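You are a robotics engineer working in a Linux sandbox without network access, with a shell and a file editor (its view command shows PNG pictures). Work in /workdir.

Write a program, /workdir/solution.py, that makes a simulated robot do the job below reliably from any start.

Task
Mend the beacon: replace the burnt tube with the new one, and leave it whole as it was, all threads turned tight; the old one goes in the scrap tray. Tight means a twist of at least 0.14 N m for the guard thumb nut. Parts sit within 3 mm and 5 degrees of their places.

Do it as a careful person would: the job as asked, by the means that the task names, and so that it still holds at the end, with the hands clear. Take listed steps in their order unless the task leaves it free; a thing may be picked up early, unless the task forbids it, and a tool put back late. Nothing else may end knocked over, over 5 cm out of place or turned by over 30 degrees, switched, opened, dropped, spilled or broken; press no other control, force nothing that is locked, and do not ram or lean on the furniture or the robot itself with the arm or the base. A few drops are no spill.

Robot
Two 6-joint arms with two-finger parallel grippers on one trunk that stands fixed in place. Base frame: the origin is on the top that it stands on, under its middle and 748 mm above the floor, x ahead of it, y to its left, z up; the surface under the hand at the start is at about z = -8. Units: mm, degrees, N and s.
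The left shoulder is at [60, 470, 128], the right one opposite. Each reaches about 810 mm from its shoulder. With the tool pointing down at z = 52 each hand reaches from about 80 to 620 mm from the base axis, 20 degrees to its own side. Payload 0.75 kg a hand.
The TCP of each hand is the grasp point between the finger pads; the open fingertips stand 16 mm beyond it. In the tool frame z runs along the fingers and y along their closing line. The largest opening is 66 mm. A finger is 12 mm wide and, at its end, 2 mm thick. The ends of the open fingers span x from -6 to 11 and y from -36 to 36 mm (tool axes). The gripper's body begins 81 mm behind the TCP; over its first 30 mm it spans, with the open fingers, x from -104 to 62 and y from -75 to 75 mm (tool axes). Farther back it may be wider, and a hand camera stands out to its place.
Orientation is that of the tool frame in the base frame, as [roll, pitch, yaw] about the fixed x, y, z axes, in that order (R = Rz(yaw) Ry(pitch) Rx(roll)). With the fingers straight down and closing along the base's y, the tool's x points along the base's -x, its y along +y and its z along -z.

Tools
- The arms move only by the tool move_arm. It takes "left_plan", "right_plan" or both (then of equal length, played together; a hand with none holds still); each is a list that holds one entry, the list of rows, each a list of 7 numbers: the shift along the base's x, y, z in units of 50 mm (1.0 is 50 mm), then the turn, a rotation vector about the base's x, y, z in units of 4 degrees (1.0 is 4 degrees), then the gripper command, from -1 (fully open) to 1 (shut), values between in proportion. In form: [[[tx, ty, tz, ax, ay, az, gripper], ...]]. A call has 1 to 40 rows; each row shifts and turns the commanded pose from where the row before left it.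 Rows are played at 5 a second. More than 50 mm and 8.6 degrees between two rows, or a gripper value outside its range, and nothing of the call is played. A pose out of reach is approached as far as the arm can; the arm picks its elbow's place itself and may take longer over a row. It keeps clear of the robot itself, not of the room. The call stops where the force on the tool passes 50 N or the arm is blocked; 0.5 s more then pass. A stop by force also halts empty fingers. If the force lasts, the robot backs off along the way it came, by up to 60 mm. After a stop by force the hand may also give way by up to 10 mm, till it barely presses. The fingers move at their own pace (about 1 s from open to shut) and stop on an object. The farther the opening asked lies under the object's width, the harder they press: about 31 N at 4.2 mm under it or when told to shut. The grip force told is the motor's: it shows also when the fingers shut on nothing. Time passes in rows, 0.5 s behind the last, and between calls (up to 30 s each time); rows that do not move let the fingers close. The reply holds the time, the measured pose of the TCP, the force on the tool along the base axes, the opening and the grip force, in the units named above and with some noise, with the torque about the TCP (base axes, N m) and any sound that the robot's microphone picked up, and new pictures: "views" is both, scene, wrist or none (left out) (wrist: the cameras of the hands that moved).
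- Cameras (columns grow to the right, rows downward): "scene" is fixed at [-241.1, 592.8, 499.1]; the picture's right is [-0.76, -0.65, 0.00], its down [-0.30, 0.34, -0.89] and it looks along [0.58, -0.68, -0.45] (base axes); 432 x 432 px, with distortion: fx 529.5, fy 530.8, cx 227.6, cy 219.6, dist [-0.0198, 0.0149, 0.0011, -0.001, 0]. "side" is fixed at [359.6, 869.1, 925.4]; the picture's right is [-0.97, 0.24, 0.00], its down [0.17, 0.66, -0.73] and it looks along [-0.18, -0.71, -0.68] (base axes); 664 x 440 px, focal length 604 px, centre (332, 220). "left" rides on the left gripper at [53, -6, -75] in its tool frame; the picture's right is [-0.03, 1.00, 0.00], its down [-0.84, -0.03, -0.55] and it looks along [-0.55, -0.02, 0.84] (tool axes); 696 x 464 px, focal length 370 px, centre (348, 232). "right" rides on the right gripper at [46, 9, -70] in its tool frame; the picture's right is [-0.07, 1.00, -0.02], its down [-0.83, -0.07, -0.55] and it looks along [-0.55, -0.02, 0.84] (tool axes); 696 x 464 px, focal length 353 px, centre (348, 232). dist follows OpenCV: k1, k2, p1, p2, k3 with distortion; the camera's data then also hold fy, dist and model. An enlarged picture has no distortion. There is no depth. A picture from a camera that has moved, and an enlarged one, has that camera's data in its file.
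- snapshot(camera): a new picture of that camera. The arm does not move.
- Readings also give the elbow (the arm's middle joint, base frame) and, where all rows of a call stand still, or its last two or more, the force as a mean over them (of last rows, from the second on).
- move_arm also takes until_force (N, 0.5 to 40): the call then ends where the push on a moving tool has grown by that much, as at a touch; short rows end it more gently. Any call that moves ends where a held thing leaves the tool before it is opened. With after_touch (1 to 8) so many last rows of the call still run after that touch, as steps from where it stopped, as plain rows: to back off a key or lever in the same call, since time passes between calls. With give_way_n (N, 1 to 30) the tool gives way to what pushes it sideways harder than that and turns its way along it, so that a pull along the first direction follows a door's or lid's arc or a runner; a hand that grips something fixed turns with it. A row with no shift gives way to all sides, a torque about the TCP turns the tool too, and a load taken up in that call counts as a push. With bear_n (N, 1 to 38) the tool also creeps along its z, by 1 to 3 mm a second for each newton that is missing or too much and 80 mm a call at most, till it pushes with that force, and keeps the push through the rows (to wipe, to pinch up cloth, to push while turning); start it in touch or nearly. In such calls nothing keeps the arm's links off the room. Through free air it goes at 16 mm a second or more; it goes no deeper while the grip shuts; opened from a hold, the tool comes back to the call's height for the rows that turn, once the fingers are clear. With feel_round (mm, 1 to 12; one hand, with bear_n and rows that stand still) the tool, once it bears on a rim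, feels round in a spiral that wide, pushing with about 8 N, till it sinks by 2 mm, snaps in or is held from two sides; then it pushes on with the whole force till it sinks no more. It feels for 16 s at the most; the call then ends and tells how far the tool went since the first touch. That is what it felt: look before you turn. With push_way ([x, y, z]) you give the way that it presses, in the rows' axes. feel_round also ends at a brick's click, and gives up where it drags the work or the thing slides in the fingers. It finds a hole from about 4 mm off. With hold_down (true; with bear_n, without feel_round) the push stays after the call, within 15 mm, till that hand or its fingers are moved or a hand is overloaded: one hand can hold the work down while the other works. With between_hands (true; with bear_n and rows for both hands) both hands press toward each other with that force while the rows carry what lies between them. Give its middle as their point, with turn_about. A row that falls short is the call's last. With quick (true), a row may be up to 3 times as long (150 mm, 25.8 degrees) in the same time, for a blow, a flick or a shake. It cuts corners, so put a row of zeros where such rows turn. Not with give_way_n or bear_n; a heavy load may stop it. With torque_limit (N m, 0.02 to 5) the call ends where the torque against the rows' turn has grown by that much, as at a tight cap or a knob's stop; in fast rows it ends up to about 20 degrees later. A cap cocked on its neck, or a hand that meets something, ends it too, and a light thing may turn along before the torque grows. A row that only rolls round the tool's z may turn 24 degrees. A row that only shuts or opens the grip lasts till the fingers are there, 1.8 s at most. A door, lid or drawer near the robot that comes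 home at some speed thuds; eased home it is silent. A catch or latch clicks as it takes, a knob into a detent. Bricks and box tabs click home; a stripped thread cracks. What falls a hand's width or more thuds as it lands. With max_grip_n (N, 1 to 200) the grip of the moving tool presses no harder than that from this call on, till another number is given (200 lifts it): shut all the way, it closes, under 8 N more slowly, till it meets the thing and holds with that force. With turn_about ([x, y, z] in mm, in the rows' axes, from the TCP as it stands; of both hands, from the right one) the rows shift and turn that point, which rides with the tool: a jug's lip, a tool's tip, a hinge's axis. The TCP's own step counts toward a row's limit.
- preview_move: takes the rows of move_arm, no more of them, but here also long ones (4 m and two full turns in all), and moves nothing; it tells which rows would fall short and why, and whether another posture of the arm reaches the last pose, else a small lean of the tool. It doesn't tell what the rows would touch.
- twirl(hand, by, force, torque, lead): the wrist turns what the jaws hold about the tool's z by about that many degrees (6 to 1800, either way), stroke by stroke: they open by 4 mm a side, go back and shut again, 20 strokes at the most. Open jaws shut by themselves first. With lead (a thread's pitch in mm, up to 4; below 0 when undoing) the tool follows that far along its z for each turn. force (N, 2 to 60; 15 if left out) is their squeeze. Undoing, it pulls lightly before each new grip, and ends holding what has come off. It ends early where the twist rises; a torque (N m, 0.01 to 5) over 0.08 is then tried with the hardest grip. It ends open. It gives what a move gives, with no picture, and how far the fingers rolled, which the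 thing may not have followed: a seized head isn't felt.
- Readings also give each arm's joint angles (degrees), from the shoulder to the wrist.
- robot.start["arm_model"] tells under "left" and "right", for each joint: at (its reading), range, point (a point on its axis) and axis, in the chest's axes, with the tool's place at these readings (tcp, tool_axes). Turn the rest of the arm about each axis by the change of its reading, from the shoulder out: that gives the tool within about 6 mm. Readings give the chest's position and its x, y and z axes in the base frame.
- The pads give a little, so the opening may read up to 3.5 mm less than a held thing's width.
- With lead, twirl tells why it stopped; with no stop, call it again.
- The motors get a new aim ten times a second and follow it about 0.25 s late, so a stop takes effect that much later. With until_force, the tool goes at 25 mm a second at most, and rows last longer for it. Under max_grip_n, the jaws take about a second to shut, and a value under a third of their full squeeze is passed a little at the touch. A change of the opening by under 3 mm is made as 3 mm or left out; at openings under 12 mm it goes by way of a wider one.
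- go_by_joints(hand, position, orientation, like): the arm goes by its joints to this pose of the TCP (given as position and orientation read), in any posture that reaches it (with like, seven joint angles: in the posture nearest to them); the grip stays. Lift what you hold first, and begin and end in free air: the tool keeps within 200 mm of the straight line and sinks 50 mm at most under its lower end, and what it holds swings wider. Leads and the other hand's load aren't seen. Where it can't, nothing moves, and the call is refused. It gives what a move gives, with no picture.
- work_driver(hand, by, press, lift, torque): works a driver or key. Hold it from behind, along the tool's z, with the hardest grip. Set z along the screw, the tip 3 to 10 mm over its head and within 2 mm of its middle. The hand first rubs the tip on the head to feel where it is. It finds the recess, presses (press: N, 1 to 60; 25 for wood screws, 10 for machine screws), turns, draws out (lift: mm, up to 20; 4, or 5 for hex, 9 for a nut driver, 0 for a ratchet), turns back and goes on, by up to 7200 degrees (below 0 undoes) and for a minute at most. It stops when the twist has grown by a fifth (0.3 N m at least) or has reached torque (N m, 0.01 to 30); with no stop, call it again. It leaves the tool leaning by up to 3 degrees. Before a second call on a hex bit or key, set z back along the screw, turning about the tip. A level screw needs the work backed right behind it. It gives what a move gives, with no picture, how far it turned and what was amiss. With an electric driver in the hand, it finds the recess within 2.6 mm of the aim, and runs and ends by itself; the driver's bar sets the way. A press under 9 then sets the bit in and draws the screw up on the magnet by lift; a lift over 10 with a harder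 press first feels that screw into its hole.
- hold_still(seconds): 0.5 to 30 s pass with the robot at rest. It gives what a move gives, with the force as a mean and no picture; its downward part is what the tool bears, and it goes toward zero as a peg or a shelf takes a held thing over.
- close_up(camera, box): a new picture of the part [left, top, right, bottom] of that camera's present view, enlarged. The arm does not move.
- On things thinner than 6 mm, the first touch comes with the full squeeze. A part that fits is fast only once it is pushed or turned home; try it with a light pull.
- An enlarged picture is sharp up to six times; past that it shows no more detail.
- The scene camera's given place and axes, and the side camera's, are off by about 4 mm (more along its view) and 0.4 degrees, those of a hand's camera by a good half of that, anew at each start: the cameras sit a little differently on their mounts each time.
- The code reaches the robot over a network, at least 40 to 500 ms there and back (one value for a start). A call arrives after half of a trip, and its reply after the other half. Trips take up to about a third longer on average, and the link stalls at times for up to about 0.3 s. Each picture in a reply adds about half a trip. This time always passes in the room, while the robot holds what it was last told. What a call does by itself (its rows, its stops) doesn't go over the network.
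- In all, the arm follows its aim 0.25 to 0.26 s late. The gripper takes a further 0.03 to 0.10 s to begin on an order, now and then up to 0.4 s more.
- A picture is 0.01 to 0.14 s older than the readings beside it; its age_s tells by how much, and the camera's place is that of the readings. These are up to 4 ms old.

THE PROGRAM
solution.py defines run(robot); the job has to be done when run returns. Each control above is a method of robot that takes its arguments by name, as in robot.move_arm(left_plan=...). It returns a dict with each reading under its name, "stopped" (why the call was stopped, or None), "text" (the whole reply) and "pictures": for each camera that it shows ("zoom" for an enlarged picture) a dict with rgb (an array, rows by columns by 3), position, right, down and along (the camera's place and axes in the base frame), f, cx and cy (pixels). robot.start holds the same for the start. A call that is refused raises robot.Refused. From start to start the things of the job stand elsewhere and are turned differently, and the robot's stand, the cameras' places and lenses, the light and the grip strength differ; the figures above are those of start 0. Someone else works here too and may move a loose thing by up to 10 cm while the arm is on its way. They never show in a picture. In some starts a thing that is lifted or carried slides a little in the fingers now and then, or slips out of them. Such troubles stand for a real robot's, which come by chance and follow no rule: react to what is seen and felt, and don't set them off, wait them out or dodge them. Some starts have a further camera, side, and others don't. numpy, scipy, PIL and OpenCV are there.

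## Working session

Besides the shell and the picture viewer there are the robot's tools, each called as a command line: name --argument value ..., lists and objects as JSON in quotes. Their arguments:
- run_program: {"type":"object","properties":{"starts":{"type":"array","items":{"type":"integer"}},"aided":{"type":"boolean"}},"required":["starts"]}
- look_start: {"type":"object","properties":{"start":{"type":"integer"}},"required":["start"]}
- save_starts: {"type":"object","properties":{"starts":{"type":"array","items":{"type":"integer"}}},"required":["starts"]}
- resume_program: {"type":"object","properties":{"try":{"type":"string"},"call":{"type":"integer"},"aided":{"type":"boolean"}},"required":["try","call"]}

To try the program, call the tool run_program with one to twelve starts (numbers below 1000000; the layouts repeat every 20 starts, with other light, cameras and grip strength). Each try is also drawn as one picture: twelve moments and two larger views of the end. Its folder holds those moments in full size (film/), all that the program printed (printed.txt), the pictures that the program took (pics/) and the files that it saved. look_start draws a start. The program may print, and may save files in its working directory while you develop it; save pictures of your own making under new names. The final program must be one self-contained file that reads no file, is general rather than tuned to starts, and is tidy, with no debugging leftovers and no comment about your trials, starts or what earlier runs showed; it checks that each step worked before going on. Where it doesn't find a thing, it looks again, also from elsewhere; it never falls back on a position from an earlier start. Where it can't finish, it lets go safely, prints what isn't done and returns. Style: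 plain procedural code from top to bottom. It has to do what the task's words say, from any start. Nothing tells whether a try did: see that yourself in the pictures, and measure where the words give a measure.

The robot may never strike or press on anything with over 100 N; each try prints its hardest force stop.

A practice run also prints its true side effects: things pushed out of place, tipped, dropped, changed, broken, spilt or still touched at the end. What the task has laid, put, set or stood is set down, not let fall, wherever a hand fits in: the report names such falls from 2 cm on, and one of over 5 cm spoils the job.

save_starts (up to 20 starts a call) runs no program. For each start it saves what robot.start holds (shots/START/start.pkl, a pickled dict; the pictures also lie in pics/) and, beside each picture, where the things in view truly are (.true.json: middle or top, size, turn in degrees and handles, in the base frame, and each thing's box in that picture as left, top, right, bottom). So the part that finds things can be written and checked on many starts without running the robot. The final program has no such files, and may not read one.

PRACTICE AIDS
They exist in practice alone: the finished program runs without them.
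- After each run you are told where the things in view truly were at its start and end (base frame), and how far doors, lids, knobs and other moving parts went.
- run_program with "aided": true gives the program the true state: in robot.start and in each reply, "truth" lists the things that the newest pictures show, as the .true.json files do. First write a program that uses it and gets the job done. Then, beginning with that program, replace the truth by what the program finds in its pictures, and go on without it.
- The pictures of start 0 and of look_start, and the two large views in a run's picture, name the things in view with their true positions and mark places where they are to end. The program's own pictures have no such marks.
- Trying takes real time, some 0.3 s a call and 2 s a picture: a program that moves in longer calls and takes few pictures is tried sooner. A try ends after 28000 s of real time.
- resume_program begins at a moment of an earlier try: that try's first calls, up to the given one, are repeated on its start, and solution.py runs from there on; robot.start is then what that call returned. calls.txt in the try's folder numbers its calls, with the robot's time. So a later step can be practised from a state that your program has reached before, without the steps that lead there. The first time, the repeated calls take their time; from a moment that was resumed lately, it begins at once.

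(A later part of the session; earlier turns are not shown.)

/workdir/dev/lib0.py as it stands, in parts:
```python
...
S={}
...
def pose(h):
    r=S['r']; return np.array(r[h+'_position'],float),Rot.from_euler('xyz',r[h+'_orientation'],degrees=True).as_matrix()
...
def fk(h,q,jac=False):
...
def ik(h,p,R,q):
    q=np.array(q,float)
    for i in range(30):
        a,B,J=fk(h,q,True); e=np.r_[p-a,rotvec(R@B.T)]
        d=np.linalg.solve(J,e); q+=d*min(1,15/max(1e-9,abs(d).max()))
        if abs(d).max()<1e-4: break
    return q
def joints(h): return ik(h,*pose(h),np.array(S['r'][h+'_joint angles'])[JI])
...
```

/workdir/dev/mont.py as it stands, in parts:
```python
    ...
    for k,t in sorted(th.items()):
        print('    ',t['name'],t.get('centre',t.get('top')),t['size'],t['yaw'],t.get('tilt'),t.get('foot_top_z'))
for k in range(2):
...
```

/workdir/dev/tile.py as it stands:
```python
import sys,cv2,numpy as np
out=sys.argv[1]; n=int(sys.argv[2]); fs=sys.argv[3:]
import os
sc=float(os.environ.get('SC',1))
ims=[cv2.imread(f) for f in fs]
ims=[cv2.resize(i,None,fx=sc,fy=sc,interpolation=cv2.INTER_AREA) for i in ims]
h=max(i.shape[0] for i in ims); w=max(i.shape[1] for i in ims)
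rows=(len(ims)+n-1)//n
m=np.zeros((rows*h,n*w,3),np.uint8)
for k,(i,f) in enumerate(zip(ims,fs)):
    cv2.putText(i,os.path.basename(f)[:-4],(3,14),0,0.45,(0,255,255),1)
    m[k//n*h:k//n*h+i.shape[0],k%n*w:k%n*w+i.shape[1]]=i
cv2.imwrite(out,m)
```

```bash
cd /workdir; grep -h dither runs/007_start16/printed.txt runs/007_start5/printed.txt
```

```text
dither 2 10 1 [ 0.28  0.5  -0.21 -0.18 -0.22  0.5 ] [217.  115.2 176.3] [-0.6, 1.0, -1.9]
dither 2 10 1 [ 0.55  0.75 -0.59 -0.41 -0.11  0.5 ] [216.6 113.4 176.6] [0.5, -0.5, -0.2]
dither 2 10 1 [ 0.47  0.73 -0.66 -0.25 -0.2   0.4 ] [216.8 112.9 177. ] [0.4, -2.3, -0.7]
dither 2 10 1 [ 0.54  0.74 -0.55 -0.27 -0.09  0.68] [216.1 113.5 176.4] [1.4, -2.4, 0.2]
dither 2 10 1 [ 0.47  0.74 -0.51 -0.34 -0.    0.42] [216.6 114.2 176.2] [-0.7, 1.1, -1.5]
dither 2 10 2 [ 0.41  0.5  -0.61 -0.28 -0.09  0.54] [217.  113.8 178.4] [-1.0, 0.6, -1.8]
dither 2 10 2 [ 0.37  0.53 -0.68 -0.34 -0.25  0.61] [217.8 113.2 178.5] [1.7, -2.9, 0.7]
dither 2 10 2 [ 0.27  0.42 -0.76 -0.44 -0.03  0.42] [218.5 114.1 179.7] [0.1, -0.4, -0.1]
dither 2 10 2 [ 0.4   0.53 -0.67 -0.54 -0.2   0.37] [218.1 113.6 178.5] [1.6, -3.2, 0.5]
dither 2 10 2 [ 0.46  0.45 -0.66 -0.46  0.38  0.61] [216.7 115.3 179. ] [-1.7, 3.4, -2.3]
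dither 2 10 1 [ 0.18  0.53 -0.06  0.06  0.07 -0.32] [247.   63.7 177.9] [-1.5, 3.7, -1.3]
dither 2 10 1 [ 0.24  1.01 -0.35 -0.02  0.15 -0.46] [247.4  62.5 175.6] [1.4, -1.4, -0.5]
dither 2 10 1 [ 0.2   1.05 -0.52  0.15 -0.03 -0.71] [247.7  61.2 176.2] [2.2, -5.8, 0.7]
dither 2 10 1 [ 0.22  1.08 -0.43  0.02  0.25 -0.39] [247.4  62.5 175.5] [2.0, -1.1, -0.5]
dither 2 10 1 [ 0.26  1.12 -0.56 -0.03  0.26 -0.64] [247.5  62.  175.9] [1.0, -2.8, 1.1]
dither 2 10 2 [ 0.08  0.97 -0.58  0.15  0.11 -0.63] [248.4  61.9 177.2] [0.8, -1.9, -0.9]
dither 2 10 2 [ 0.13  0.75 -0.6   0.09  0.04 -0.68] [248.3  61.7 179. ] [1.1, -4.4, 1.5]
dither 2 10 2 [ 0.05  0.81 -0.26  0.15 -0.06 -0.56] [248.3  62.7 176.7] [0.1, -1.3, -0.4]
dither 2 10 2 [ 0.15  1.01 -0.65  0.23  0.09 -0.76] [247.8  61.2 177.2] [0.8, -2.8, 0.4]
dither 2 10 2 [ 0.18  0.98 -0.57  0.15  0.09 -0.72] [247.7  61.5 177. ] [1.5, -3.6, 0.6]
```

```bash
cd /workdir; cat > dev/stiff.py <<'E'
import sys; sys.path.insert(0,'dev')
from lib0 import *
np.set_printoptions(precision=3)
for st in (16,5):
    d=pickle.load(open(f'shots/{st}/start.pkl','rb')); S['model']=d['arm_model']; S['r']=d
    L=pickle.load(open(f'runs/007_start{st}/log.pkl','rb')); h='left'
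    p,R=pose(h); E=[];T=[]
    for name,k,r,_ in L:
        if 'left_plan' not in k: continue
        for row in k['left_plan'][0]:
            p=p+50*np.array(row[:3]); R=Rot.from_rotvec(4*np.array(row[3:6]),degrees=True).as_matrix()@R
        S['r']=r; q=joints(h); qc=ik(h,p,R,q)
        J=fk(h,q,True)[2]
        tau=J[:3].T@np.array(r['left_ft_force'])*180/np.pi/1000+J[3:].T@np.array(r['left_ft_torque'])
        E.append(qc-q);T.append(tau)
    E=np.array(E);T=np.array(T)
    for j in range(6):
        a=np.polyfit(E[:,j],T[:,j],1); print(st,j,'Nm/deg',a,'res',np.std(T[:,j]-np.polyval(a,E[:,j])).round(3),'range',E[:,j].min().round(2),E[:,j].max().round(2))
for s in range(21):
    d=pickle.load(open(f'shots/{s}/start.pkl','rb')); S['r']=d
    o=[]
    for h in('left','right'):
        p,R=pose(h); c=d['pictures'][h]; o+= [(R.T@(c['position']-p)).round(0),(R.T@c['along']).round(2),c['f'],'dist' in c,c['rgb'].shape[:2]]
    print(s,*o,'dist' in d['pictures']['side'])
E
python3 dev/stiff.py
```

```text
16 0 Nm/deg [-0.413 -0.258] res 0.203 range -1.19 -0.15
16 1 Nm/deg [-1.675 -0.681] res 0.453 range -0.88 0.16
16 2 Nm/deg [-2.05   1.227] res 0.586 range -0.34 1.4
16 3 Nm/deg [-0.062  0.071] res 0.107 range 0.75 1.61
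16 4 Nm/deg [0.641 0.712] res 0.437 range -1.56 -0.69
16 5 Nm/deg [-0.126 -0.09 ] res 0.033 range -1.35 -0.17
5 0 Nm/deg [-0.511  0.173] res 0.261 range -0.12 0.62
5 1 Nm/deg [-0.415 -0.06 ] res 0.666 range -0.65 0.64
5 2 Nm/deg [-2.507 -0.281] res 0.744 range -0.81 0.81
5 3 Nm/deg [-0.08   0.005] res 0.119 range -0.88 -0.41
5 4 Nm/deg [ 1.253 -0.335] res 0.635 range -0.5 0.38
5 5 Nm/deg [-0.095  0.079] res 0.038 range -0.32 0.81
0 [ 53.  -7. -77.] [-0.55 -0.02  0.84] 370.1 False (464, 696) [ 46.   7. -70.] [-0.55 -0.02  0.84] 353.3 False (464, 696) False
1 [ 50.  -5. -75.] [-0.6   0.07  0.79] 345.8 False (464, 696) [ 50.   4. -70.] [-0.56  0.03  0.83] 357.0 False (464, 696) False
2 [ 54.  -7. -75.] [-0.59  0.01  0.81] 337.3 False (464, 696) [ 51.   6. -69.] [-0.59  0.01  0.81] 372.9 False (464, 696) False
3 [ 52.  -2. -73.] [-0.53 -0.    0.85] 352.3 False (464, 696) [ 45.   3. -69.] [-0.52  0.02  0.85] 339.9 False (464, 696) False
4 [ 46.  -2. -76.] [-0.58  0.05  0.81] 387.0 False (464, 696) [ 43.  -2. -70.] [-0.52 -0.01  0.85] 353.4 False (464, 696) False
5 [ 54.  -3. -76.] [-0.56  0.09  0.82] 384.1 False (464, 696) [ 53.   1. -72.] [-0.54  0.01  0.84] 376.8 False (464, 696) False
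6 [ 49.   1. -73.] [-0.56 -0.04  0.83] 361.2 False (464, 696) [ 50.   2. -74.] [-0.51 -0.05  0.86] 403.6 False (464, 696) False
7 [ 48.  -1. -73.] [-0.64 -0.03  0.77] 392.3 False (464, 696) [ 52.   6. -71.] [-0.51 -0.06  0.86] 415.4 False (464, 696) False
8 [ 52.  -5. -76.] [-0.6   0.05  0.8 ] 336.4 False (464, 696) [ 49.  -1. -70.] [-0.63  0.    0.77] 359.3 False (464, 696) False
9 [ 53.  -2. -76.] [-0.63  0.02  0.78] 334.4 False (464, 696) [ 50.   5. -71.] [-0.56 -0.05  0.83] 382.8 False (464, 696) False
10 [ 51.   3. -72.] [-0.6   0.08  0.8 ] 330.8 False (464, 696) [ 45.   5. -70.] [-0.63 -0.05  0.77] 374.4 False (464, 696) False
11 [ 46.  -7. -74.] [-0.52  0.09  0.85] 388.4 False (464, 696) [ 45.   1. -73.] [-0.54  0.    0.84] 343.5 False (464, 696) False
12 [ 52.   1. -77.] [-0.54  0.09  0.84] 395.8 False (464, 696) [ 49.   2. -74.] [-0.62 -0.09  0.78] 341.5 False (464, 696) False
13 [ 52.  -2. -77.] [-0.61  0.04  0.79] 367.0 False (464, 696) [ 43.   6. -70.] [-0.55 -0.08  0.83] 365.9 False (464, 696) False
14 [ 50.   2. -77.] [-0.56 -0.03  0.83] 405.7 False (464, 696) [ 53.   5. -73.] [-0.6  -0.1   0.79] 400.5 False (464, 696) False
15 [ 47.  -6. -77.] [-0.53  0.01  0.85] 344.9 False (464, 696) [ 45.   4. -72.] [-0.58 -0.03  0.82] 329.8 False (464, 696) False
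16 [ 46.  -2. -74.] [-0.58 -0.01  0.81] 341.3 False (464, 696) [ 49.   4. -75.] [-0.6  -0.05  0.8 ] 365.2 False (464, 696) False
17 [ 56.   0. -77.] [-0.5   0.08  0.86] 388.9 False (464, 696) [ 55.  -4. -74.] [-0.64 -0.08  0.77] 362.2 False (464, 696) False
18 [ 47.  -4. -77.] [-0.59 -0.01  0.8 ] 384.2 False (464, 696) [ 53.   0. -73.] [-0.55  0.02  0.83] 356.5 False (464, 696) False
19 [ 50.  -3. -77.] [-0.57  0.02  0.82] 395.6 False (464, 696) [ 47.  -2. -69.] [-0.51 -0.09  0.85] 404.5 False (464, 696) False
20 [ 46.   2. -73.] [-0.61 -0.01  0.79] 332.4 False (464, 696) [ 46.   5. -72.] [-0.52  0.02  0.85] 358.3 False (464, 696) False
```

```bash
cd /workdir
cat > dev/motion.py <<'E'
import numpy as np, cv2, pickle
from scipy.spatial.transform import Rotation as Rot
np.set_printoptions(precision=1,suppress=True,linewidth=200)
S={}
LOG=[]
JI=[0,1,3,4,5,6]
PLAY=np.array([.25,.45,.35,.1,.1,.2])
def init(robot):
    S['robot']=robot; S['r']=robot.start; S['model']=robot.start.get('arm_model')
    S['grip']={h:(1.0 if robot.start[h+'_grasp_force']>2 else max(-1,1-robot.start[h+'_width']/33)) for h in('left','right')}
    S['play']={h:np.zeros(6) for h in('left','right')}
def pose(h):
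    r=S['r']; return np.array(r[h+'_position'],float),Rot.from_euler('xyz',r[h+'_orientation'],degrees=True).as_matrix()
def down(yaw,pitch=0): return Rot.from_euler('xyz',[180,-pitch,yaw],degrees=True).as_matrix()
def rotvec(R): return Rot.from_matrix(R).as_rotvec(degrees=True)
def rotm(v): return Rot.from_rotvec(v,degrees=True).as_matrix()
def call(name,**k):
    r=getattr(S['robot'],name)(**k)
    S['r']={**S['r'],**r}
    LOG.append((name,k,{a:b for a,b in S['r'].items() if a!='pictures'},r.get('pictures',{})))
    return r
def show(h,tag=''):
    r=S['r']; print(len(LOG),tag,r['t'],r[h+'_position'],r[h+'_orientation'],'F',r[h+'_ft_force'],r[h+'_ft_torque'],'w',r[h+'_width'],r[h+'_grasp_force'],r['stopped'] or '')
def truth(name,r=None):
    return [t for t in (r or S['r'])['truth'] if t['name']==name]
def save(): pickle.dump(LOG,open('log.pkl','wb'))
def fk(h,q,jac=False):
    m=S['model'][h]; R=np.eye(3); p=np.zeros(3); ax=[]; pt=[]
    for k,j in enumerate(JI):
        a=np.array(m['axis'][j]); a=a/np.linalg.norm(a); o=np.array(m['point'][j])+[0,0,128]
        ax.append(R@a); pt.append(R@o+p)
        Q=cv2.Rodrigues(a*np.radians(q[k]-m['at'][j]))[0]
        p=p+R@(o-Q@o); R=R@Q
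    tp=R@(np.array(m['tcp'])+[0,0,128])+p; tR=R@Rot.from_matrix(np.array(m['tool_axes']).T).as_matrix()
    if not jac: return tp,tR
    return tp,tR,np.array([np.r_[np.cross(a,tp-o)*np.pi/180,a] for a,o in zip(ax,pt)]).T
def ik(h,p,R,q):
    q=np.array(q,float)
    for i in range(60):
        a,B,J=fk(h,q,True); e=np.r_[p-a,rotvec(R@B.T)]
        d=np.linalg.solve(J.T@J+1e-4*np.eye(6),J.T@e); q+=d*min(1,15/max(1e-9,abs(d).max()))
        if abs(d).max()<1e-4: break
    return q
def joints(h): return ik(h,*pose(h),np.array(S['r'][h+'_joint angles'])[JI])
def play_rows(h,rows,**k):
    rows=[[float(x) for x in r] for r in rows]
    for i in range(0,len(rows),40):
        r=call('move_arm',**{h+'_plan':[rows[i:i+40]]},**k)
        if r['stopped']: break
    return r
def grip(h,w,still=0,**k):
    S['grip'][h]=1-w/33
    return play_rows(h,[[0]*6+[S['grip'][h]]]*(1+still),**k)
def goto(h,p,R,step=30,**k):
    p=np.array(p,float); q0=joints(h); q1=ik(h,p,R,q0); q1[5]=(q1[5]+180)%360-180
    p0,R0=fk(h,q0); e=q1-q0
    b=S['play'][h]
    kick=np.where(abs(e)>[.03,.05,.05,.06,.06,.2],np.sign(e)*np.maximum(0,PLAY-b*np.sign(e)),0)
    n=int(max(1,np.ceil(np.linalg.norm(p-p0)/step),np.ceil(abs(e).max()/7)))
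    while True:
        rows=[]; a,A=p0,R0
        for i in range(1,n+1):
            q=q0+e*i/n; pk,B=fk(h,q+kick); c=p0+(p-p0)*i/n+pk-fk(h,q)[0]
            rows.append([*((c-a)/50),*(rotvec(B@A.T)/4),S['grip'][h]]); a,A=c,B
        if np.linalg.norm(np.array(rows)[:,3:6],axis=1).max()<2.1: break
        n+=1
    r=play_rows(h,rows,**k)
    S['play'][h]=np.clip(b+kick+q1-joints(h),-1.5*PLAY,1.5*PLAY)
    S['play'][h]=np.where(abs(e)>2,np.sign(e)*PLAY,S['play'][h])
    return r
def servo(h,p,R,tol=0.4,ztol=1,n=8):
    for i in range(n):
        goto(h,p,R); a,A=pose(h)
        if np.linalg.norm((a-p)[:2])<tol and abs(a[2]-p[2])<ztol and np.linalg.norm(rotvec(R@A.T))<0.5: break
    return i+1,a-p,rotvec(A@R.T)
def snap(c): return call('snapshot',camera=c)['pictures'][c]
def zoom(c,box): return call('close_up',camera=c,box=[int(x) for x in box])['pictures']['zoom']
E
cat dev/motion.py > solution.py; cat >> solution.py <<'E'
def run(robot):
    init(robot); h='left'
    b=truth('beacon base')[0]; c=np.array(b['centre'])+[0,0,20]; yaw=b['yaw']
    goto('right',[250,-300,300],down(180))
    rng=np.random.default_rng(1)
    for i in range(26):
        y=[180,-135,-90,-135,180,135,90,45,10,45,90,135,180][i%13]; pitch=rng.uniform(0,30) if i%2 else 0; d=rng.uniform(220,300)
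        R=down(y,pitch)@rotm([rng.uniform(-12,12)*(i%2),0,0])
        ray=R@np.array([-np.sin(.36),0,np.cos(.36)])
        p=c-d*ray-R@[50,0,-74]+R[:,1]*rng.uniform(-70,70)
        if np.linalg.norm(p-200*R[:,2]-[60,470,128])>595: continue
        print(i,p,servo(h,p,R)); snap(h)
    save()
E
```

```text
(no output)
```

run_program --starts '[16,2]' --aided true

```text
start 16: the program ran to its end; ended at 192 s after 194 calls; force stops 0; side effects: none; picture: runs/008_start16/film.png
truly, at the start (base frame, mm): beacon base middle [218.0, 113.0, 24.0], turned -48.0 degrees; new tube middle [128.0, 241.0, 12.0], turned -72.0 degrees; amber dome middle [218.0, 113.0, 67.0], turned -48.0 degrees; wire guard middle [218.0, 113.0, 80.0], turned -48.0 degrees; guard thumb nut middle [179.0, 156.0, 45.0], turned -37.0 degrees; guard thumb nut middle [258.0, 70.0, 46.0], turned 98.0 degrees; scrap top [345.0, -169.0, 1.0], turned -81.0 degrees; leaflet middle [470.0, 123.0, 132.0], turned -76.0 degrees; scrap tray middle [345.0, -169.0, 14.0], turned -81.0 degrees; spare tube holder middle [234.0, 424.0, 6.0], turned -100.0 degrees; fuse bin middle [336.0, 659.0, 63.0], turned -128.0 degrees
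truly, at the end (base frame, mm): beacon base middle [218.0, 113.0, 24.0], turned -48.0 degrees; new tube middle [128.0, 241.0, 12.0], turned -72.0 degrees; amber dome middle [218.0, 113.0, 67.0], turned -48.0 degrees; wire guard middle [218.0, 113.0, 80.0], turned -48.0 degrees; guard thumb nut middle [179.0, 156.0, 45.0], turned -37.0 degrees; guard thumb nut middle [258.0, 70.0, 46.0], turned 98.0 degrees; scrap top [345.0, -169.0, 1.0], turned -81.0 degrees; leaflet middle [470.0, 123.0, 132.0], turned -76.0 degrees; scrap tray middle [345.0, -169.0, 14.0], turned -81.0 degrees; spare tube holder middle [234.0, 424.0, 6.0], turned -100.0 degrees
0 [176.1  63.2 214.2] (8, array([ 0.9, -1.1,  0.6]), array([-0.3, -0.2, -0. ]))
1 [219.3 172.1 199. ] (3, array([-0.3,  0.1, -0.7]), array([-0.1,  0.3,  0.3]))
2 [284.1  74.  206.5] (6, array([-0.1,  0.1, -0. ]), array([-0.1,  0.1, -0.3]))
3 [217.8 152.4 221.6] (4, array([-0.1,  0.3, -0.4]), array([ 0.1, -0.1, -0.2]))
4 [182.   61.8 198.6] (8, array([-0.1,  1.7, -0.7]), array([0.4, 0. , 0.1]))
5 [231.5 128.1 197.5] (8, array([ 0.9, -0.3, -0.5]), array([-0.1,  0.1, -0.1]))
6 [285.3 148.4 196.9] (6, array([ 0.1, -0. ,  0.3]), array([ 0.1, -0. , -0.1]))
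7 [164.2  98.8 230.6] (3, array([ 0.2, -0. ,  0.1]), array([ 0. ,  0.1, -0.2]))
8 [249.9 116.3 187.9] (8, array([-1.3, -0. , -0.2]), array([ 0.2,  0.2, -0. ]))
9 [268.  111.6 222. ] (8, array([-0.2,  0. , -0.4]), array([ 0.1,  0. , -0.1]))
10 [222.  166.4 244.6] (8, array([-0.1, -0.5,  1. ]), array([-0.2, -0. ,  0.1]))
11 [260.9 151.2 180.5] (8, array([-0.2,  0.3, -0. ]), array([ 0.1, -0. ,  0.1]))
12 [173.8 160.6 220.3] (2, array([ 0. , -0.4,  0.2]), array([-0.2,  0.1,  0.4]))
13 [223.6  82.  223.3] (4, array([0. , 0.2, 0.9]), array([ 0.1,  0. , -0.1]))
14 [153.8 105.6 237.3] (8, array([0.2, 0.6, 0.4]), array([-0.1, -0.1,  0. ]))
15 [300.8  81.5 230.9] (6, array([ 0.2, -0.4, -0.5]), array([-0.1, -0.1, -0.2]))
16 [144.2 113.8 239.9] (8, array([-0.3,  0.1,  0.8]), array([-0.4,  0. , -0.2]))
17 [221.4 101.7 201.3] (4, array([ 0.1, -0.1, -0.1]), array([ 0.1,  0. , -0.3]))
18 [162.6 125.2 229.8] (2, array([-0. ,  0.3,  0. ]), array([-0.1,  0. , -0.3]))
19 [305.3 139.1 218.1] (8, array([0.1, 0.1, 0.4]), array([-0.2, -0.1, -0.1]))
20 [279.5  96.4 187.2] (7, array([ 0.1,  0. , -0.2]), array([-0.1,  0.1,  0.1]))
21 [220.1 124.6 226.7] (8, array([-0.8,  1.1, -2.1]), array([0.4, 0.4, 0.1]))
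22 [293.9 112.6 244.7] (8, array([ 0.5, -0.2,  1.3]), array([-0.4, -0.2, -0.1]))
23 [194.8  93.2 200.4] (8, array([-0.7, -0.7,  0.6]), array([-0.2, -0. , -0.2]))
24 [214.2 181.2 238.1] (8, array([ 0.8,  0.6, -0.8]), array([ 0.1, -0.1, -0.1]))
25 [194.  127.4 208.2] (8, array([ 0. , -0.7, -0.1]), array([-0.1, -0. , -0.3]))

start 2: the program ran to its end; ended at 175 s after 184 calls; force stops 0; side effects: none; picture: runs/008_start2/film.png
truly, at the start (base frame, mm): beacon base middle [157.0, 206.0, 25.0], turned -96.0 degrees; new tube middle [436.0, 444.0, 13.0], turned -146.0 degrees; amber dome middle [157.0, 206.0, 67.0], turned -96.0 degrees; wire guard middle [157.0, 206.0, 80.0], turned -96.0 degrees; guard thumb nut middle [163.0, 263.0, 46.0], turned 36.0 degrees; guard thumb nut middle [152.0, 148.0, 46.0], turned 144.0 degrees; scrap top [406.0, -192.0, 2.0], turned -71.0 degrees; spare tube holder middle [334.0, 418.0, 7.0], turned -121.0 degrees; alarm clock middle [652.0, -440.0, 75.0], turned -127.0 degrees; scrap tray middle [406.0, -192.0, 17.0], turned -71.0 degrees; fuse bin middle [490.0, 631.0, 65.0], turned -90.0 degrees; leaflet middle [521.0, 130.0, 134.0], turned -86.0 degrees
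truly, at the end (base frame, mm): beacon base middle [157.0, 206.0, 25.0], turned -96.0 degrees; new tube middle [436.0, 444.0, 13.0], turned -146.0 degrees; amber dome middle [157.0, 206.0, 67.0], turned -96.0 degrees; wire guard middle [157.0, 206.0, 80.0], turned -96.0 degrees; guard thumb nut middle [163.0, 263.0, 46.0], turned 36.0 degrees; guard thumb nut middle [152.0, 148.0, 46.0], turned 144.0 degrees; scrap top [406.0, -192.0, 2.0], turned -71.0 degrees; spare tube holder middle [334.0, 418.0, 7.0], turned -121.0 degrees; scrap tray middle [406.0, -192.0, 17.0], turned -71.0 degrees; leaflet middle [521.0, 130.0, 134.0], turned -86.0 degrees
0 [115.1 156.2 215.2] (8, array([-1.2, -0.2, -1.4]), array([ 0.3, -0.1,  0.2]))
1 [158.3 265.1 200. ] (8, array([ 1. , -0.2, -0.9]), array([ 0.2, -0.1,  0.2]))
2 [223.1 167.  207.5] (6, array([ 0.3,  0.2, -0.6]), array([0.1, 0.2, 0. ]))
3 [156.8 245.4 222.6] (8, array([ 0.3, -0.7, -0.2]), array([-0.1, -0.1, -0.1]))
4 [121.  154.8 199.6] (2, array([ 0.2, -0.1, -0.5]), array([ 0.1, -0. , -0.3]))
5 [170.5 221.1 198.5] (4, array([-0.2, -0.1, -0.7]), array([0.3, 0. , 0.4]))
6 [224.3 241.4 197.9] (6, array([0.3, 0.2, 0. ]), array([-0. ,  0.1,  0.3]))
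7 [103.2 191.8 231.6] (8, array([ 0.4, -0.7, -0.8]), array([ 0.2, -0.2,  0.3]))
8 [188.9 209.3 188.9] (7, array([-0.2, -0. , -0.3]), array([-0.1,  0.2, -0.1]))
9 [207.  204.6 223. ] (8, array([-0.2,  0. , -0.7]), array([ 0.3, -0.2, -0.2]))
10 [161.  259.4 245.6] (3, array([-0. ,  0. , -0.9]), array([-0.2,  0.3,  0.2]))
11 [199.9 244.2 181.5] (8, array([ 0.1, -0.6,  1.6]), array([-0.1, -0.1, -0.2]))
12 [112.8 253.6 221.3] (3, array([ 0. , -0.2, -1. ]), array([0.1, 0.3, 0.3]))
13 [162.6 175.  224.3] (6, array([0.1, 0. , 0. ]), array([ 0.1,  0. , -0.1]))
14 [ 92.8 198.6 238.3] (8, array([-0.4, -0.3,  1.1]), array([-0.4, -0.1,  0.5]))
15 [239.8 174.5 231.9] (8, array([0.1, 0. , 1. ]), array([-0.5, -0. ,  0. ]))
16 [ 83.2 206.8 240.9] (5, array([ 0.2, -0.1, -0.8]), array([0.3, 0. , 0.1]))
17 [160.4 194.7 202.3] (3, array([ 0.1, -0.2, -0.3]), array([-0.2,  0. , -0. ]))
18 [101.6 218.2 230.8] (8, array([-0.4,  0.4,  0. ]), array([ 0.1, -0.1, -0.2]))
19 [244.3 232.1 219.1] (8, array([-1. ,  0.3,  1.2]), array([-0.2,  0.2, -0.3]))
20 [218.5 189.4 188.2] (8, array([0.4, 0.7, 0.4]), array([ 0.1,  0.1, -0.1]))
21 [159.1 217.6 227.7] (3, array([-0. ,  0.2, -0.9]), array([ 0.1, -0.3, -0.2]))
22 [232.9 205.6 245.7] (6, array([-0.2,  0.1,  0.3]), array([-0. , -0. , -0.1]))
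23 [133.8 186.2 201.4] (8, array([ 0.6, -1.2, -0.1]), array([-0. , -0. , -0.3]))
24 [153.2 274.2 239.1] (2, array([-0.2,  0.2,  0.5]), array([ 0.1, -0.2,  0.2]))
25 [133.  220.4 209.2] (5, array([-0.3,  0.2,  0.4]), array([0. , 0.1, 0.1]))
```

```bash
cd /workdir; SC=0.6 python3 dev/tile.py dev/t.png 4 $(ls runs/008_start2/pics/*left.png | sed -n '2,13p')
```

```text
(no output)
```

View /workdir/dev/t.png

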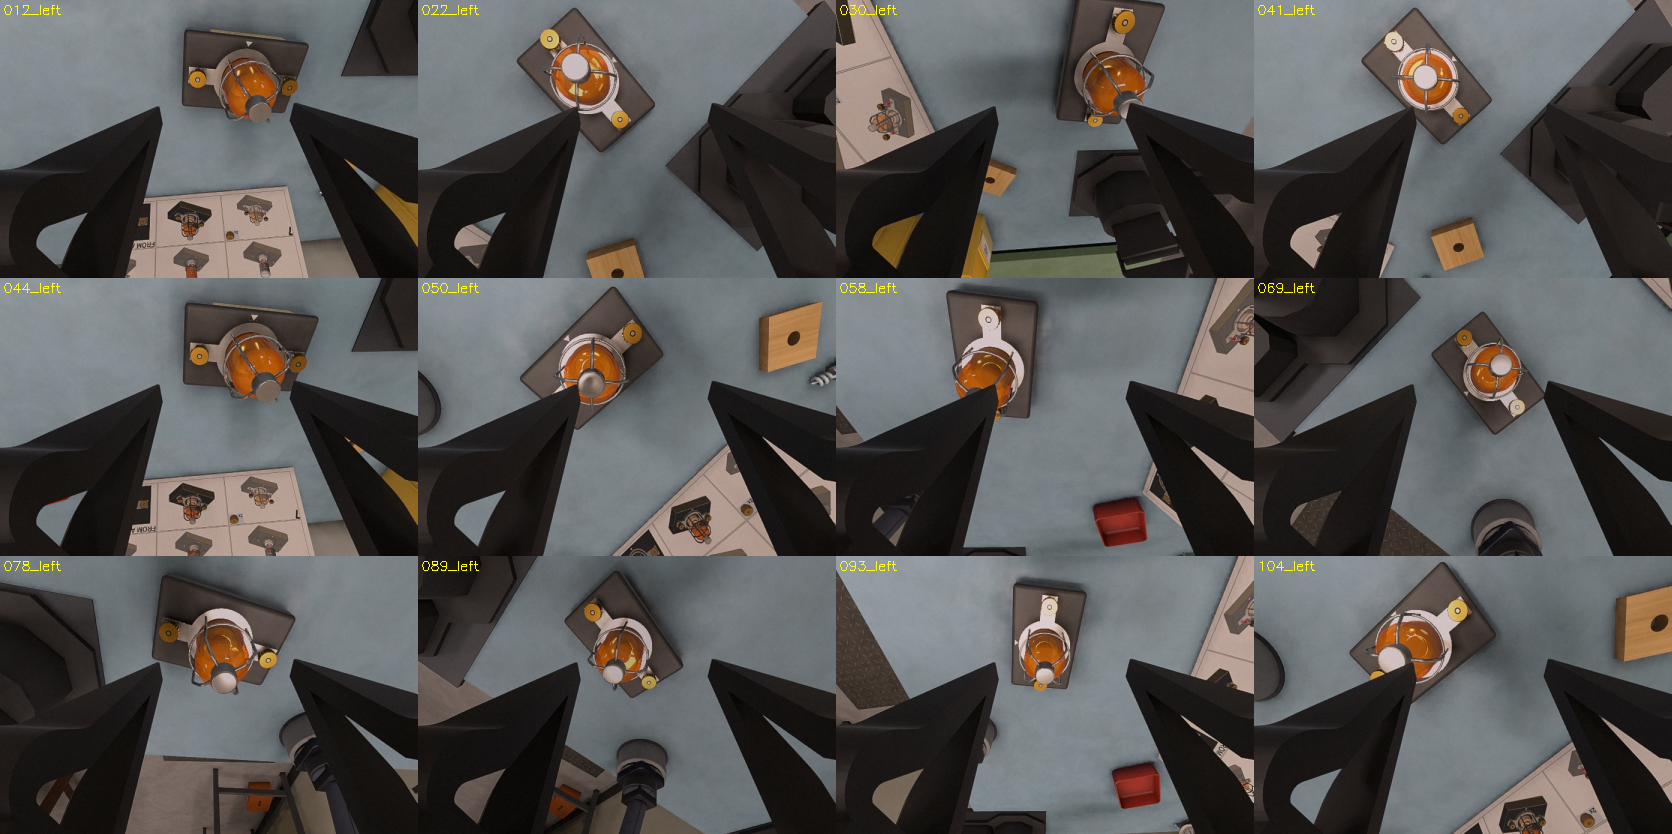

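```bash
cd /workdir; cat > dev/vision.py <<'E'
def unit(v): return v/np.maximum(1e-9,np.linalg.norm(v,axis=-1,keepdims=True))
def make_view(pic):
    R=Rot.from_matrix(np.array([pic['right'],pic['down'],pic['along']]).T).as_matrix()
    rgb=pic['rgb']
    if 'dist' in pic:
        K=np.array([[pic['f'],0,pic['cx']],[0,pic['fy'],pic['cy']],[0,0,1.]]); K2=K.copy(); K2[1,1]=pic['f']
        rgb=cv2.undistort(rgb,K,np.array(pic['dist'],float),None,K2)
    return dict(rgb=rgb,img=cv2.GaussianBlur(rgb.astype(np.float32),(0,0),0.8),C=np.array(pic['position'],float),R=R,f=pic['f'],c=np.array([pic['cx'],pic['cy']])-0.5,free=np.ones(rgb.shape[:2],np.uint8))
def project(v,P):
    Q=(P-v['C'])@v['R']
    return Q[...,:2]/np.maximum(Q[...,2:],1)*v['f']+v['c']
def ray(v,u):
    u=(np.asarray(u,float)-v['c'])/v['f']
    return unit(np.concatenate([u,np.ones_like(u[...,:1])],-1)@v['R'].T)
def on_plane(v,u,z):
    d=ray(v,u); return v['C']+d*(z-v['C'][2])/d[...,2:]
def sample(img,u):
    u=np.asarray(u,np.float32); flat=u.reshape(-1,2); n=len(flat)
    flat=np.concatenate([flat,np.zeros((-n%1024+1024*(n==0),2),np.float32)]).reshape(-1,1024,2)
    out=cv2.remap(img,flat,None,cv2.INTER_LINEAR,borderMode=cv2.BORDER_REPLICATE)
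    return out.reshape((-1,)+img.shape[2:])[:n].reshape(u.shape[:-1]+img.shape[2:])
def in_view(v,u):
    H,W=v['free'].shape; x=np.round(u[...,0]).astype(int); y=np.round(u[...,1]).astype(int)
    return (x>2)&(x<W-3)&(y>2)&(y<H-3)&(v['free'][y.clip(0,H-1),x.clip(0,W-1)]>0)
def circle(r,z,x=0,step=2.0):
    n=max(12,int(2*np.pi*r/step)); a=np.arange(n)*2*np.pi/n
    return np.c_[x+r*np.cos(a),r*np.sin(a),np.full(n,z),-np.sin(a),np.cos(a),np.zeros(n)]
def line(a,b,step=2.0):
    a=np.array(a,float); b=np.array(b,float); n=max(1,int(np.linalg.norm(b-a)/step))
    return np.c_[a+(b-a)*((np.arange(n)+.5)/n)[:,None],np.tile(unit(b-a),(n,1))]
def edge_pixels(v,E):
    u=project(v,E[...,:3]); t=unit(project(v,E[...,:3]+.2*E[...,3:6])-u)
    return u,np.stack([-t[...,1],t[...,0]],-1)
def match_edges(v,u,n,reach):
    s=np.arange(-reach-1.5,reach+1.6,.5); t=np.stack([n[:,1],-n[:,0]],-1)
    prof=sum(sample(v['img'],u[:,None]+k*t[:,None]+s[None,:,None]*n[:,None]) for k in(-1.5,0,1.5))/3
    g=np.linalg.norm(prof[:,2:]-prof[:,:-2],axis=-1); s=s[1:-1]
    peak=(g[:,1:-1]>=g[:,:-2])&(g[:,1:-1]>g[:,2:])
    val=peak*np.minimum(g[:,1:-1],30)*np.exp(-(s[1:-1]/reach)**2)
    j=val.argmax(1)+1; i=np.arange(len(u)); a,b,c=g[i,j-1],g[i,j],g[i,j+1]
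    d=s[j]+.25*(a-c)/np.minimum(a-2*b+c,-1e-6)*(val.max(1)>0)
    return d,np.clip((b-3)/9,0,1)*(val.max(1)>0)
def finger_mask(v):
    g=cv2.GaussianBlur(v['rgb'],(0,0),1.5).max(2)
    return g
def draw(v,Es,k=2,cols=((0,255,0),(255,0,255),(0,255,255))):
    im=cv2.resize(v['rgb'],None,fx=k,fy=k,interpolation=cv2.INTER_CUBIC)
    for E,col in zip(Es,cols):
        for u in project(v,E[:,:3]):
            if abs(u).max()<5000: cv2.circle(im,tuple(np.round(((u+.5)*k-.5)*16).astype(int)),12,col,-1,cv2.LINE_AA,4)
    return im[:,:,::-1].copy()
E
cat > dev/sfm.py <<'E'
import sys
exec(open('dev/motion.py').read()); exec(open('dev/vision.py').read())
from scipy.optimize import least_squares
st=int(sys.argv[1]); run=sys.argv[2]
d=pickle.load(open(f'shots/{st}/start.pkl','rb')); S['model']=d['arm_model']
L=pickle.load(open(f'runs/{run}_start{st}/log.pkl','rb')); h='left'
V=[]
for name,k,r,p in L:
    if name=='snapshot':
        v=make_view(p[h]); S['r']=r; v['q']=joints(h); v['p'],v['T']=pose(h); v['r']=r; V.append(v)
b=[t for t in V[0]['r']['truth'] if t['name']=='beacon base'][0]
sd=np.std([v['img'] for v in V],0).mean(2); free=cv2.erode((sd>12).astype(np.uint8),np.ones((9,9),np.uint8))
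s=b['size'][0]/160; BR=rotm([0,0,b['yaw']]); BP=np.array([*b['centre'][:2],b['foot_top_z'][0]+34*s])
names='L W H r rn zn rk zk rg zg rs zs wt lt zn2'.split()
G=np.array([80,51,31,5,10.3,22,12,98,38,8,2.3,23,9,71.5,22.])
def model(G,C,fix=None):
    L,W,H,r,rn,zn,rk,zk,rg,zg,rs,zs,wt,lt,zn2=G
    out=[]
    for a,o in ((0,[0,1,0]),(0,[0,-1,0]),(1,[1,0,0]),(1,[-1,0,0])):
        o=np.array(o,float); t=np.eye(3)[a]; half=(72,43)[a]; p=o*((W,L)[a]-r)+[0,0,-r]
        if (C-p)@o>r: p[2]=-H+r
        w=C-p; w-=t*(w@t); D=np.linalg.norm(w); w/=D; n=np.cross(t,w); n*=np.sign(n@o)
        p=p+r*(n*np.sqrt(1-(r/D)**2)+w*r/D); out.append(line(p-half*t,p+half*t,3.01))
    def ci(r0,r,z,x=0,step=2.):
        e=circle(r0,z,0,step); e[:,:2]*=r/r0; e[:,0]+=x; return e
    for x,z in((60,zn),(-60,zn2)): out+=[ci(10,rn,z,x),ci(2.3,rs,zs,x,1)]
    out+=[ci(12,rk,zk),ci(38,rg,zg,0,3)]
    E=np.vstack(out)
    if fix is None:
        P=E[:,None,:3]+unit(C-E[:,:3])[:,None]*np.arange(2,120,2.)[None,:,None]; rr=np.hypot(P[...,0],P[...,1]); z=P[...,2]
        fix=~(((rr<27)&(z<75)&(z>0))|((rr<11)&(z<97)&(z>70))|((np.hypot(abs(P[...,0])-60,P[...,1])<11)&(z<20)&(z>0))).any(1)
    return E[fix],fix
def toB(v,C,R): return dict(v,C=BR.T@(C-BP)/s,R=BR.T@R,free=free)
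def perturb(v,x):
    Q=rotm(x[3:]); c=np.array([0,0,20.]); return dict(v,C=Q@(v['C']-c)+c+x[:3],R=Q@v['R'])
def refine(v,reaches):
    for reach in reaches:
        E,fix=model(G,v['C']); u,n=edge_pixels(v,E); dd,w=match_edges(v,u,n,reach); w=w*in_view(v,u); tgt=u+n*dd[:,None]
        f=lambda x:w*((project(perturb(v,x),E[:,:3])-tgt)*n).sum(1)
        x=least_squares(lambda x:np.r_[f(x),x*.2],np.zeros(6),loss='cauchy',f_scale=reach/4).x
        v=perturb(v,x)
    v['m']=(fix,tgt,n,w); v['q_']=(w*(abs(dd)<1)).sum()/in_view(v,u).sum()
    return v
W=[]
for v0 in V:
    v=toB(v0,v0['C'],v0['R']); E,_=model(G,v['C']); u,n=edge_pixels(v,E)
    im=cv2.GaussianBlur(v['img'],(0,0),2.5); gx=cv2.Sobel(im,-1,1,0)/8; gy=cv2.Sobel(im,-1,0,1)/8
    cand=[]
    for a in (-6,-3,0,3,6):
        sh=np.stack(np.meshgrid(np.arange(-30,31,2.),np.arange(-30,31,2.),[0]),-1).reshape(-1,3)
        vv=perturb(v,np.r_[0,0,0,0,0,a]); EE=np.repeat(E[None,::2],len(sh),0); EE[...,:3]-=sh[:,None]
        u,n=edge_pixels(vv,EE); g=np.linalg.norm(sample(gx,u)*n[...,:1]+sample(gy,u)*n[...,1:],axis=-1)
        sc=(np.minimum(g,12)*in_view(v,u)).sum(1); cand.append(refine(perturb(vv,np.r_[sh[sc.argmax()],0,0,0]),(8,6,4,3,2,2)))
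    W.append(max(cand,key=lambda v:v['q_']))
for it in range(4):
    N=len(W)
    def res(x):
        return np.concatenate([v['m'][3]*((project(perturb(v,x[6*i:6*i+6]),model(x[6*N:],v['C'],v['m'][0])[0][:,:3])-v['m'][1])*v['m'][2]).sum(1) for i,v in enumerate(W)]+[(x[6*N:]-G)*.5])
    x=np.r_[np.zeros(6*N),G]; r0=res(x); J=np.array([(res(x+1e-3*e)-r0)/1e-3 for e in np.eye(len(x))]).T; dx=0*x
    for k in range(6):
        w=1/(1+((r0+J@dx)/.5)**2); dx=-np.linalg.solve(J.T@(J*w[:,None])+1e-6*np.eye(len(x)),J.T@(w*r0))
    x+=dx; G=x[6*N:]; W=[refine(perturb(v,x[6*i:6*i+6]),(3,2)) for i,v in enumerate(W)]
print(dict(zip(names,G.round(2).tolist())))
out=[]
for v,v0 in zip(W,V):
    C=BR@v['C']*s+BP; R=BR@v['R']; dR=R@v0['R'].T; p=C+dR@(v0['p']-v0['C'])
    print('%.2f'%v['q_'],v0['q'],'rot',rotvec(dR),'tcp',p-v0['p']); out.append((v0['q'],v0['C'],v0['R'],C,R,v0['p'],v0['T']))
pickle.dump((out,W,G),open(f'dev/sfm{st}.pkl','wb'))
cv2.imwrite('dev/t.png',np.vstack([np.hstack([draw(v,[model(G,v['C'])[0]])[:520,300:1100] for v in W[i:i+2]]) for i in (0,6)]))
E
time python3 dev/sfm.py 2 008
```

```text
{'L': 79.49, 'W': 50.46, 'H': 31.71, 'r': 5.63, 'rn': 10.29, 'zn': 20.96, 'rk': 11.11, 'zk': 95.88, 'rg': 38.85, 'zg': 6.65, 'rs': 1.61, 'zs': 21.41, 'wt': 9.0, 'lt': 71.5, 'zn2': 21.57}
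0.91 [ 80.3  -7.4 101.2  -0.1  86.5  80.5] rot [ 1.5 -0.5  1.2] tcp [ 5.   3.1 -2.5]
0.89 [ 39.9 -25.1 124.7  28.1  85.7  81.1] rot [1.9 1.3 0.2] tcp [ 3.9  1.2 -2.5]
0.87 [ 61.6  -2.7  97.2   0.2  85.6 151.5] rot [2.  0.3 0.9] tcp [ 6.2  5.  -2.5]
0.91 [ 48.3 -21.9 116.2  22.8  88.8  91.3] rot [1.6 0.6 0.5] tcp [ 3.2  3.7 -3.1]
0.90 [ 79.   -6.8 103.4   0.   83.6  78.7] rot [ 1.6 -0.5  1.2] tcp [ 4.9  3.  -2.3]
0.93 [ 66.7  -7.1 105.   -0.9  95.7  21.5] rot [ 1.4 -0.3  1.1] tcp [ 1.5  2.8 -1.2]
0.88 [ 54.2 -14.2 111.1   0.1  83.2 -35.6] rot [2.9 0.6 0.9] tcp [-0.4  0.4 -0.7]
0.93 [ 93.6  -1.4  96.  -18.8 107.9 -43.1] rot [ 0.4 -0.4  1.4] tcp [5.  9.7 0.8]
0.80 [  63.6  -12.3  111.1    0.2   81.2 -106.6] rot [1.2 0.7 1.2] tcp [ 2.7  9.5 -1.9]
0.81 [ 62.2  -5.7  98.   -1.7  95.2 -72.9] rot [1.2 0.7 1.3] tcp [ 1.9  8.6 -1.7]
0.83 [ 64.1 -23.7 110.3   0.3  93.4 -25.7] rot [1.4 0.3 1.2] tcp [ 0.2  5.2 -1.7]
0.93 [ 54.2  -8.3 109.2   5.5  92.1   8.9] rot [1.3 0.1 0.9] tcp [-0.2  3.2 -0.3]
0.89 [ 76.  -25.7 116.5   0.3  89.4  76.3] rot [ 1.3 -0.5  1.2] tcp [ 4.8  3.3 -2.6]
0.92 [ 60.5  -8.3 101.7  16.3  89.   60.5] rot [1.7 0.2 0.7] tcp [ 2.6  2.5 -2.2]
0.89 [ 83.2 -16.4 105.2   0.   90.8 128.7] rot [ 1.6 -0.6  1.1] tcp [ 7.5  5.  -2.6]
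0.88 [ 53.1  -3.2  93.5   9.7  89.3 142.6] rot [2.  0.6 0.7] tcp [ 4.8  4.  -3.2]
0.88 [ 84.9 -17.7 106.2   0.   91.8 130. ] rot [ 1.6 -0.7  1.2] tcp [ 7.7  4.5 -2.8]
0.94 [64.8 -1.6 98.8  7.7 99.3 63.4] rot [ 1.7 -0.1  0.8] tcp [ 2.8  2.9 -1.1]
0.92 [ 80.8 -19.6 109.7  -0.1  90.1  35.6] rot [ 1.3 -0.5  1.2] tcp [ 2.4  3.8 -2.5]
0.81 [ 51.1  -4.9  97.7   1.8  96.8 -38.7] rot [ 1.5 -1.6  1.1] tcp [-7.1  3.5  3.2]
0.86 [ 60.4  -6.4 104.9   0.   81.7 -74.7] rot [1.2 0.9 1.1] tcp [ 0.6  7.8 -2.4]
0.92 [ 77.5 -25.2 116.6 -12.6  76.6 -92.4] rot [1.2 0.1 1.3] tcp [ 3.7  8.6 -3.6]
0.85 [ 56.9  -8.2  95.9  -0.   92.3 -78.3] rot [1.2 1.3 1.3] tcp [ 2.   8.2 -3.3]
0.90 [ 74.7   1.6  95.8   1.  103.5 -14.5] rot [ 1.4 -0.3  1.1] tcp [1.1 6.  0.2]
0.89 [ 64.8 -27.  113.7  -0.2  93.2  19.9] rot [2.3 0.4 1.1] tcp [2.3 0.3 0.8]
0.91 [ 71.2 -14.8 109.7   3.4  90.9  70.9] rot [ 1.4 -0.5  1.1] tcp [ 3.7  2.6 -1.5]
real	0m17.213s
user	0m17.442s
sys	0m0.652s
```

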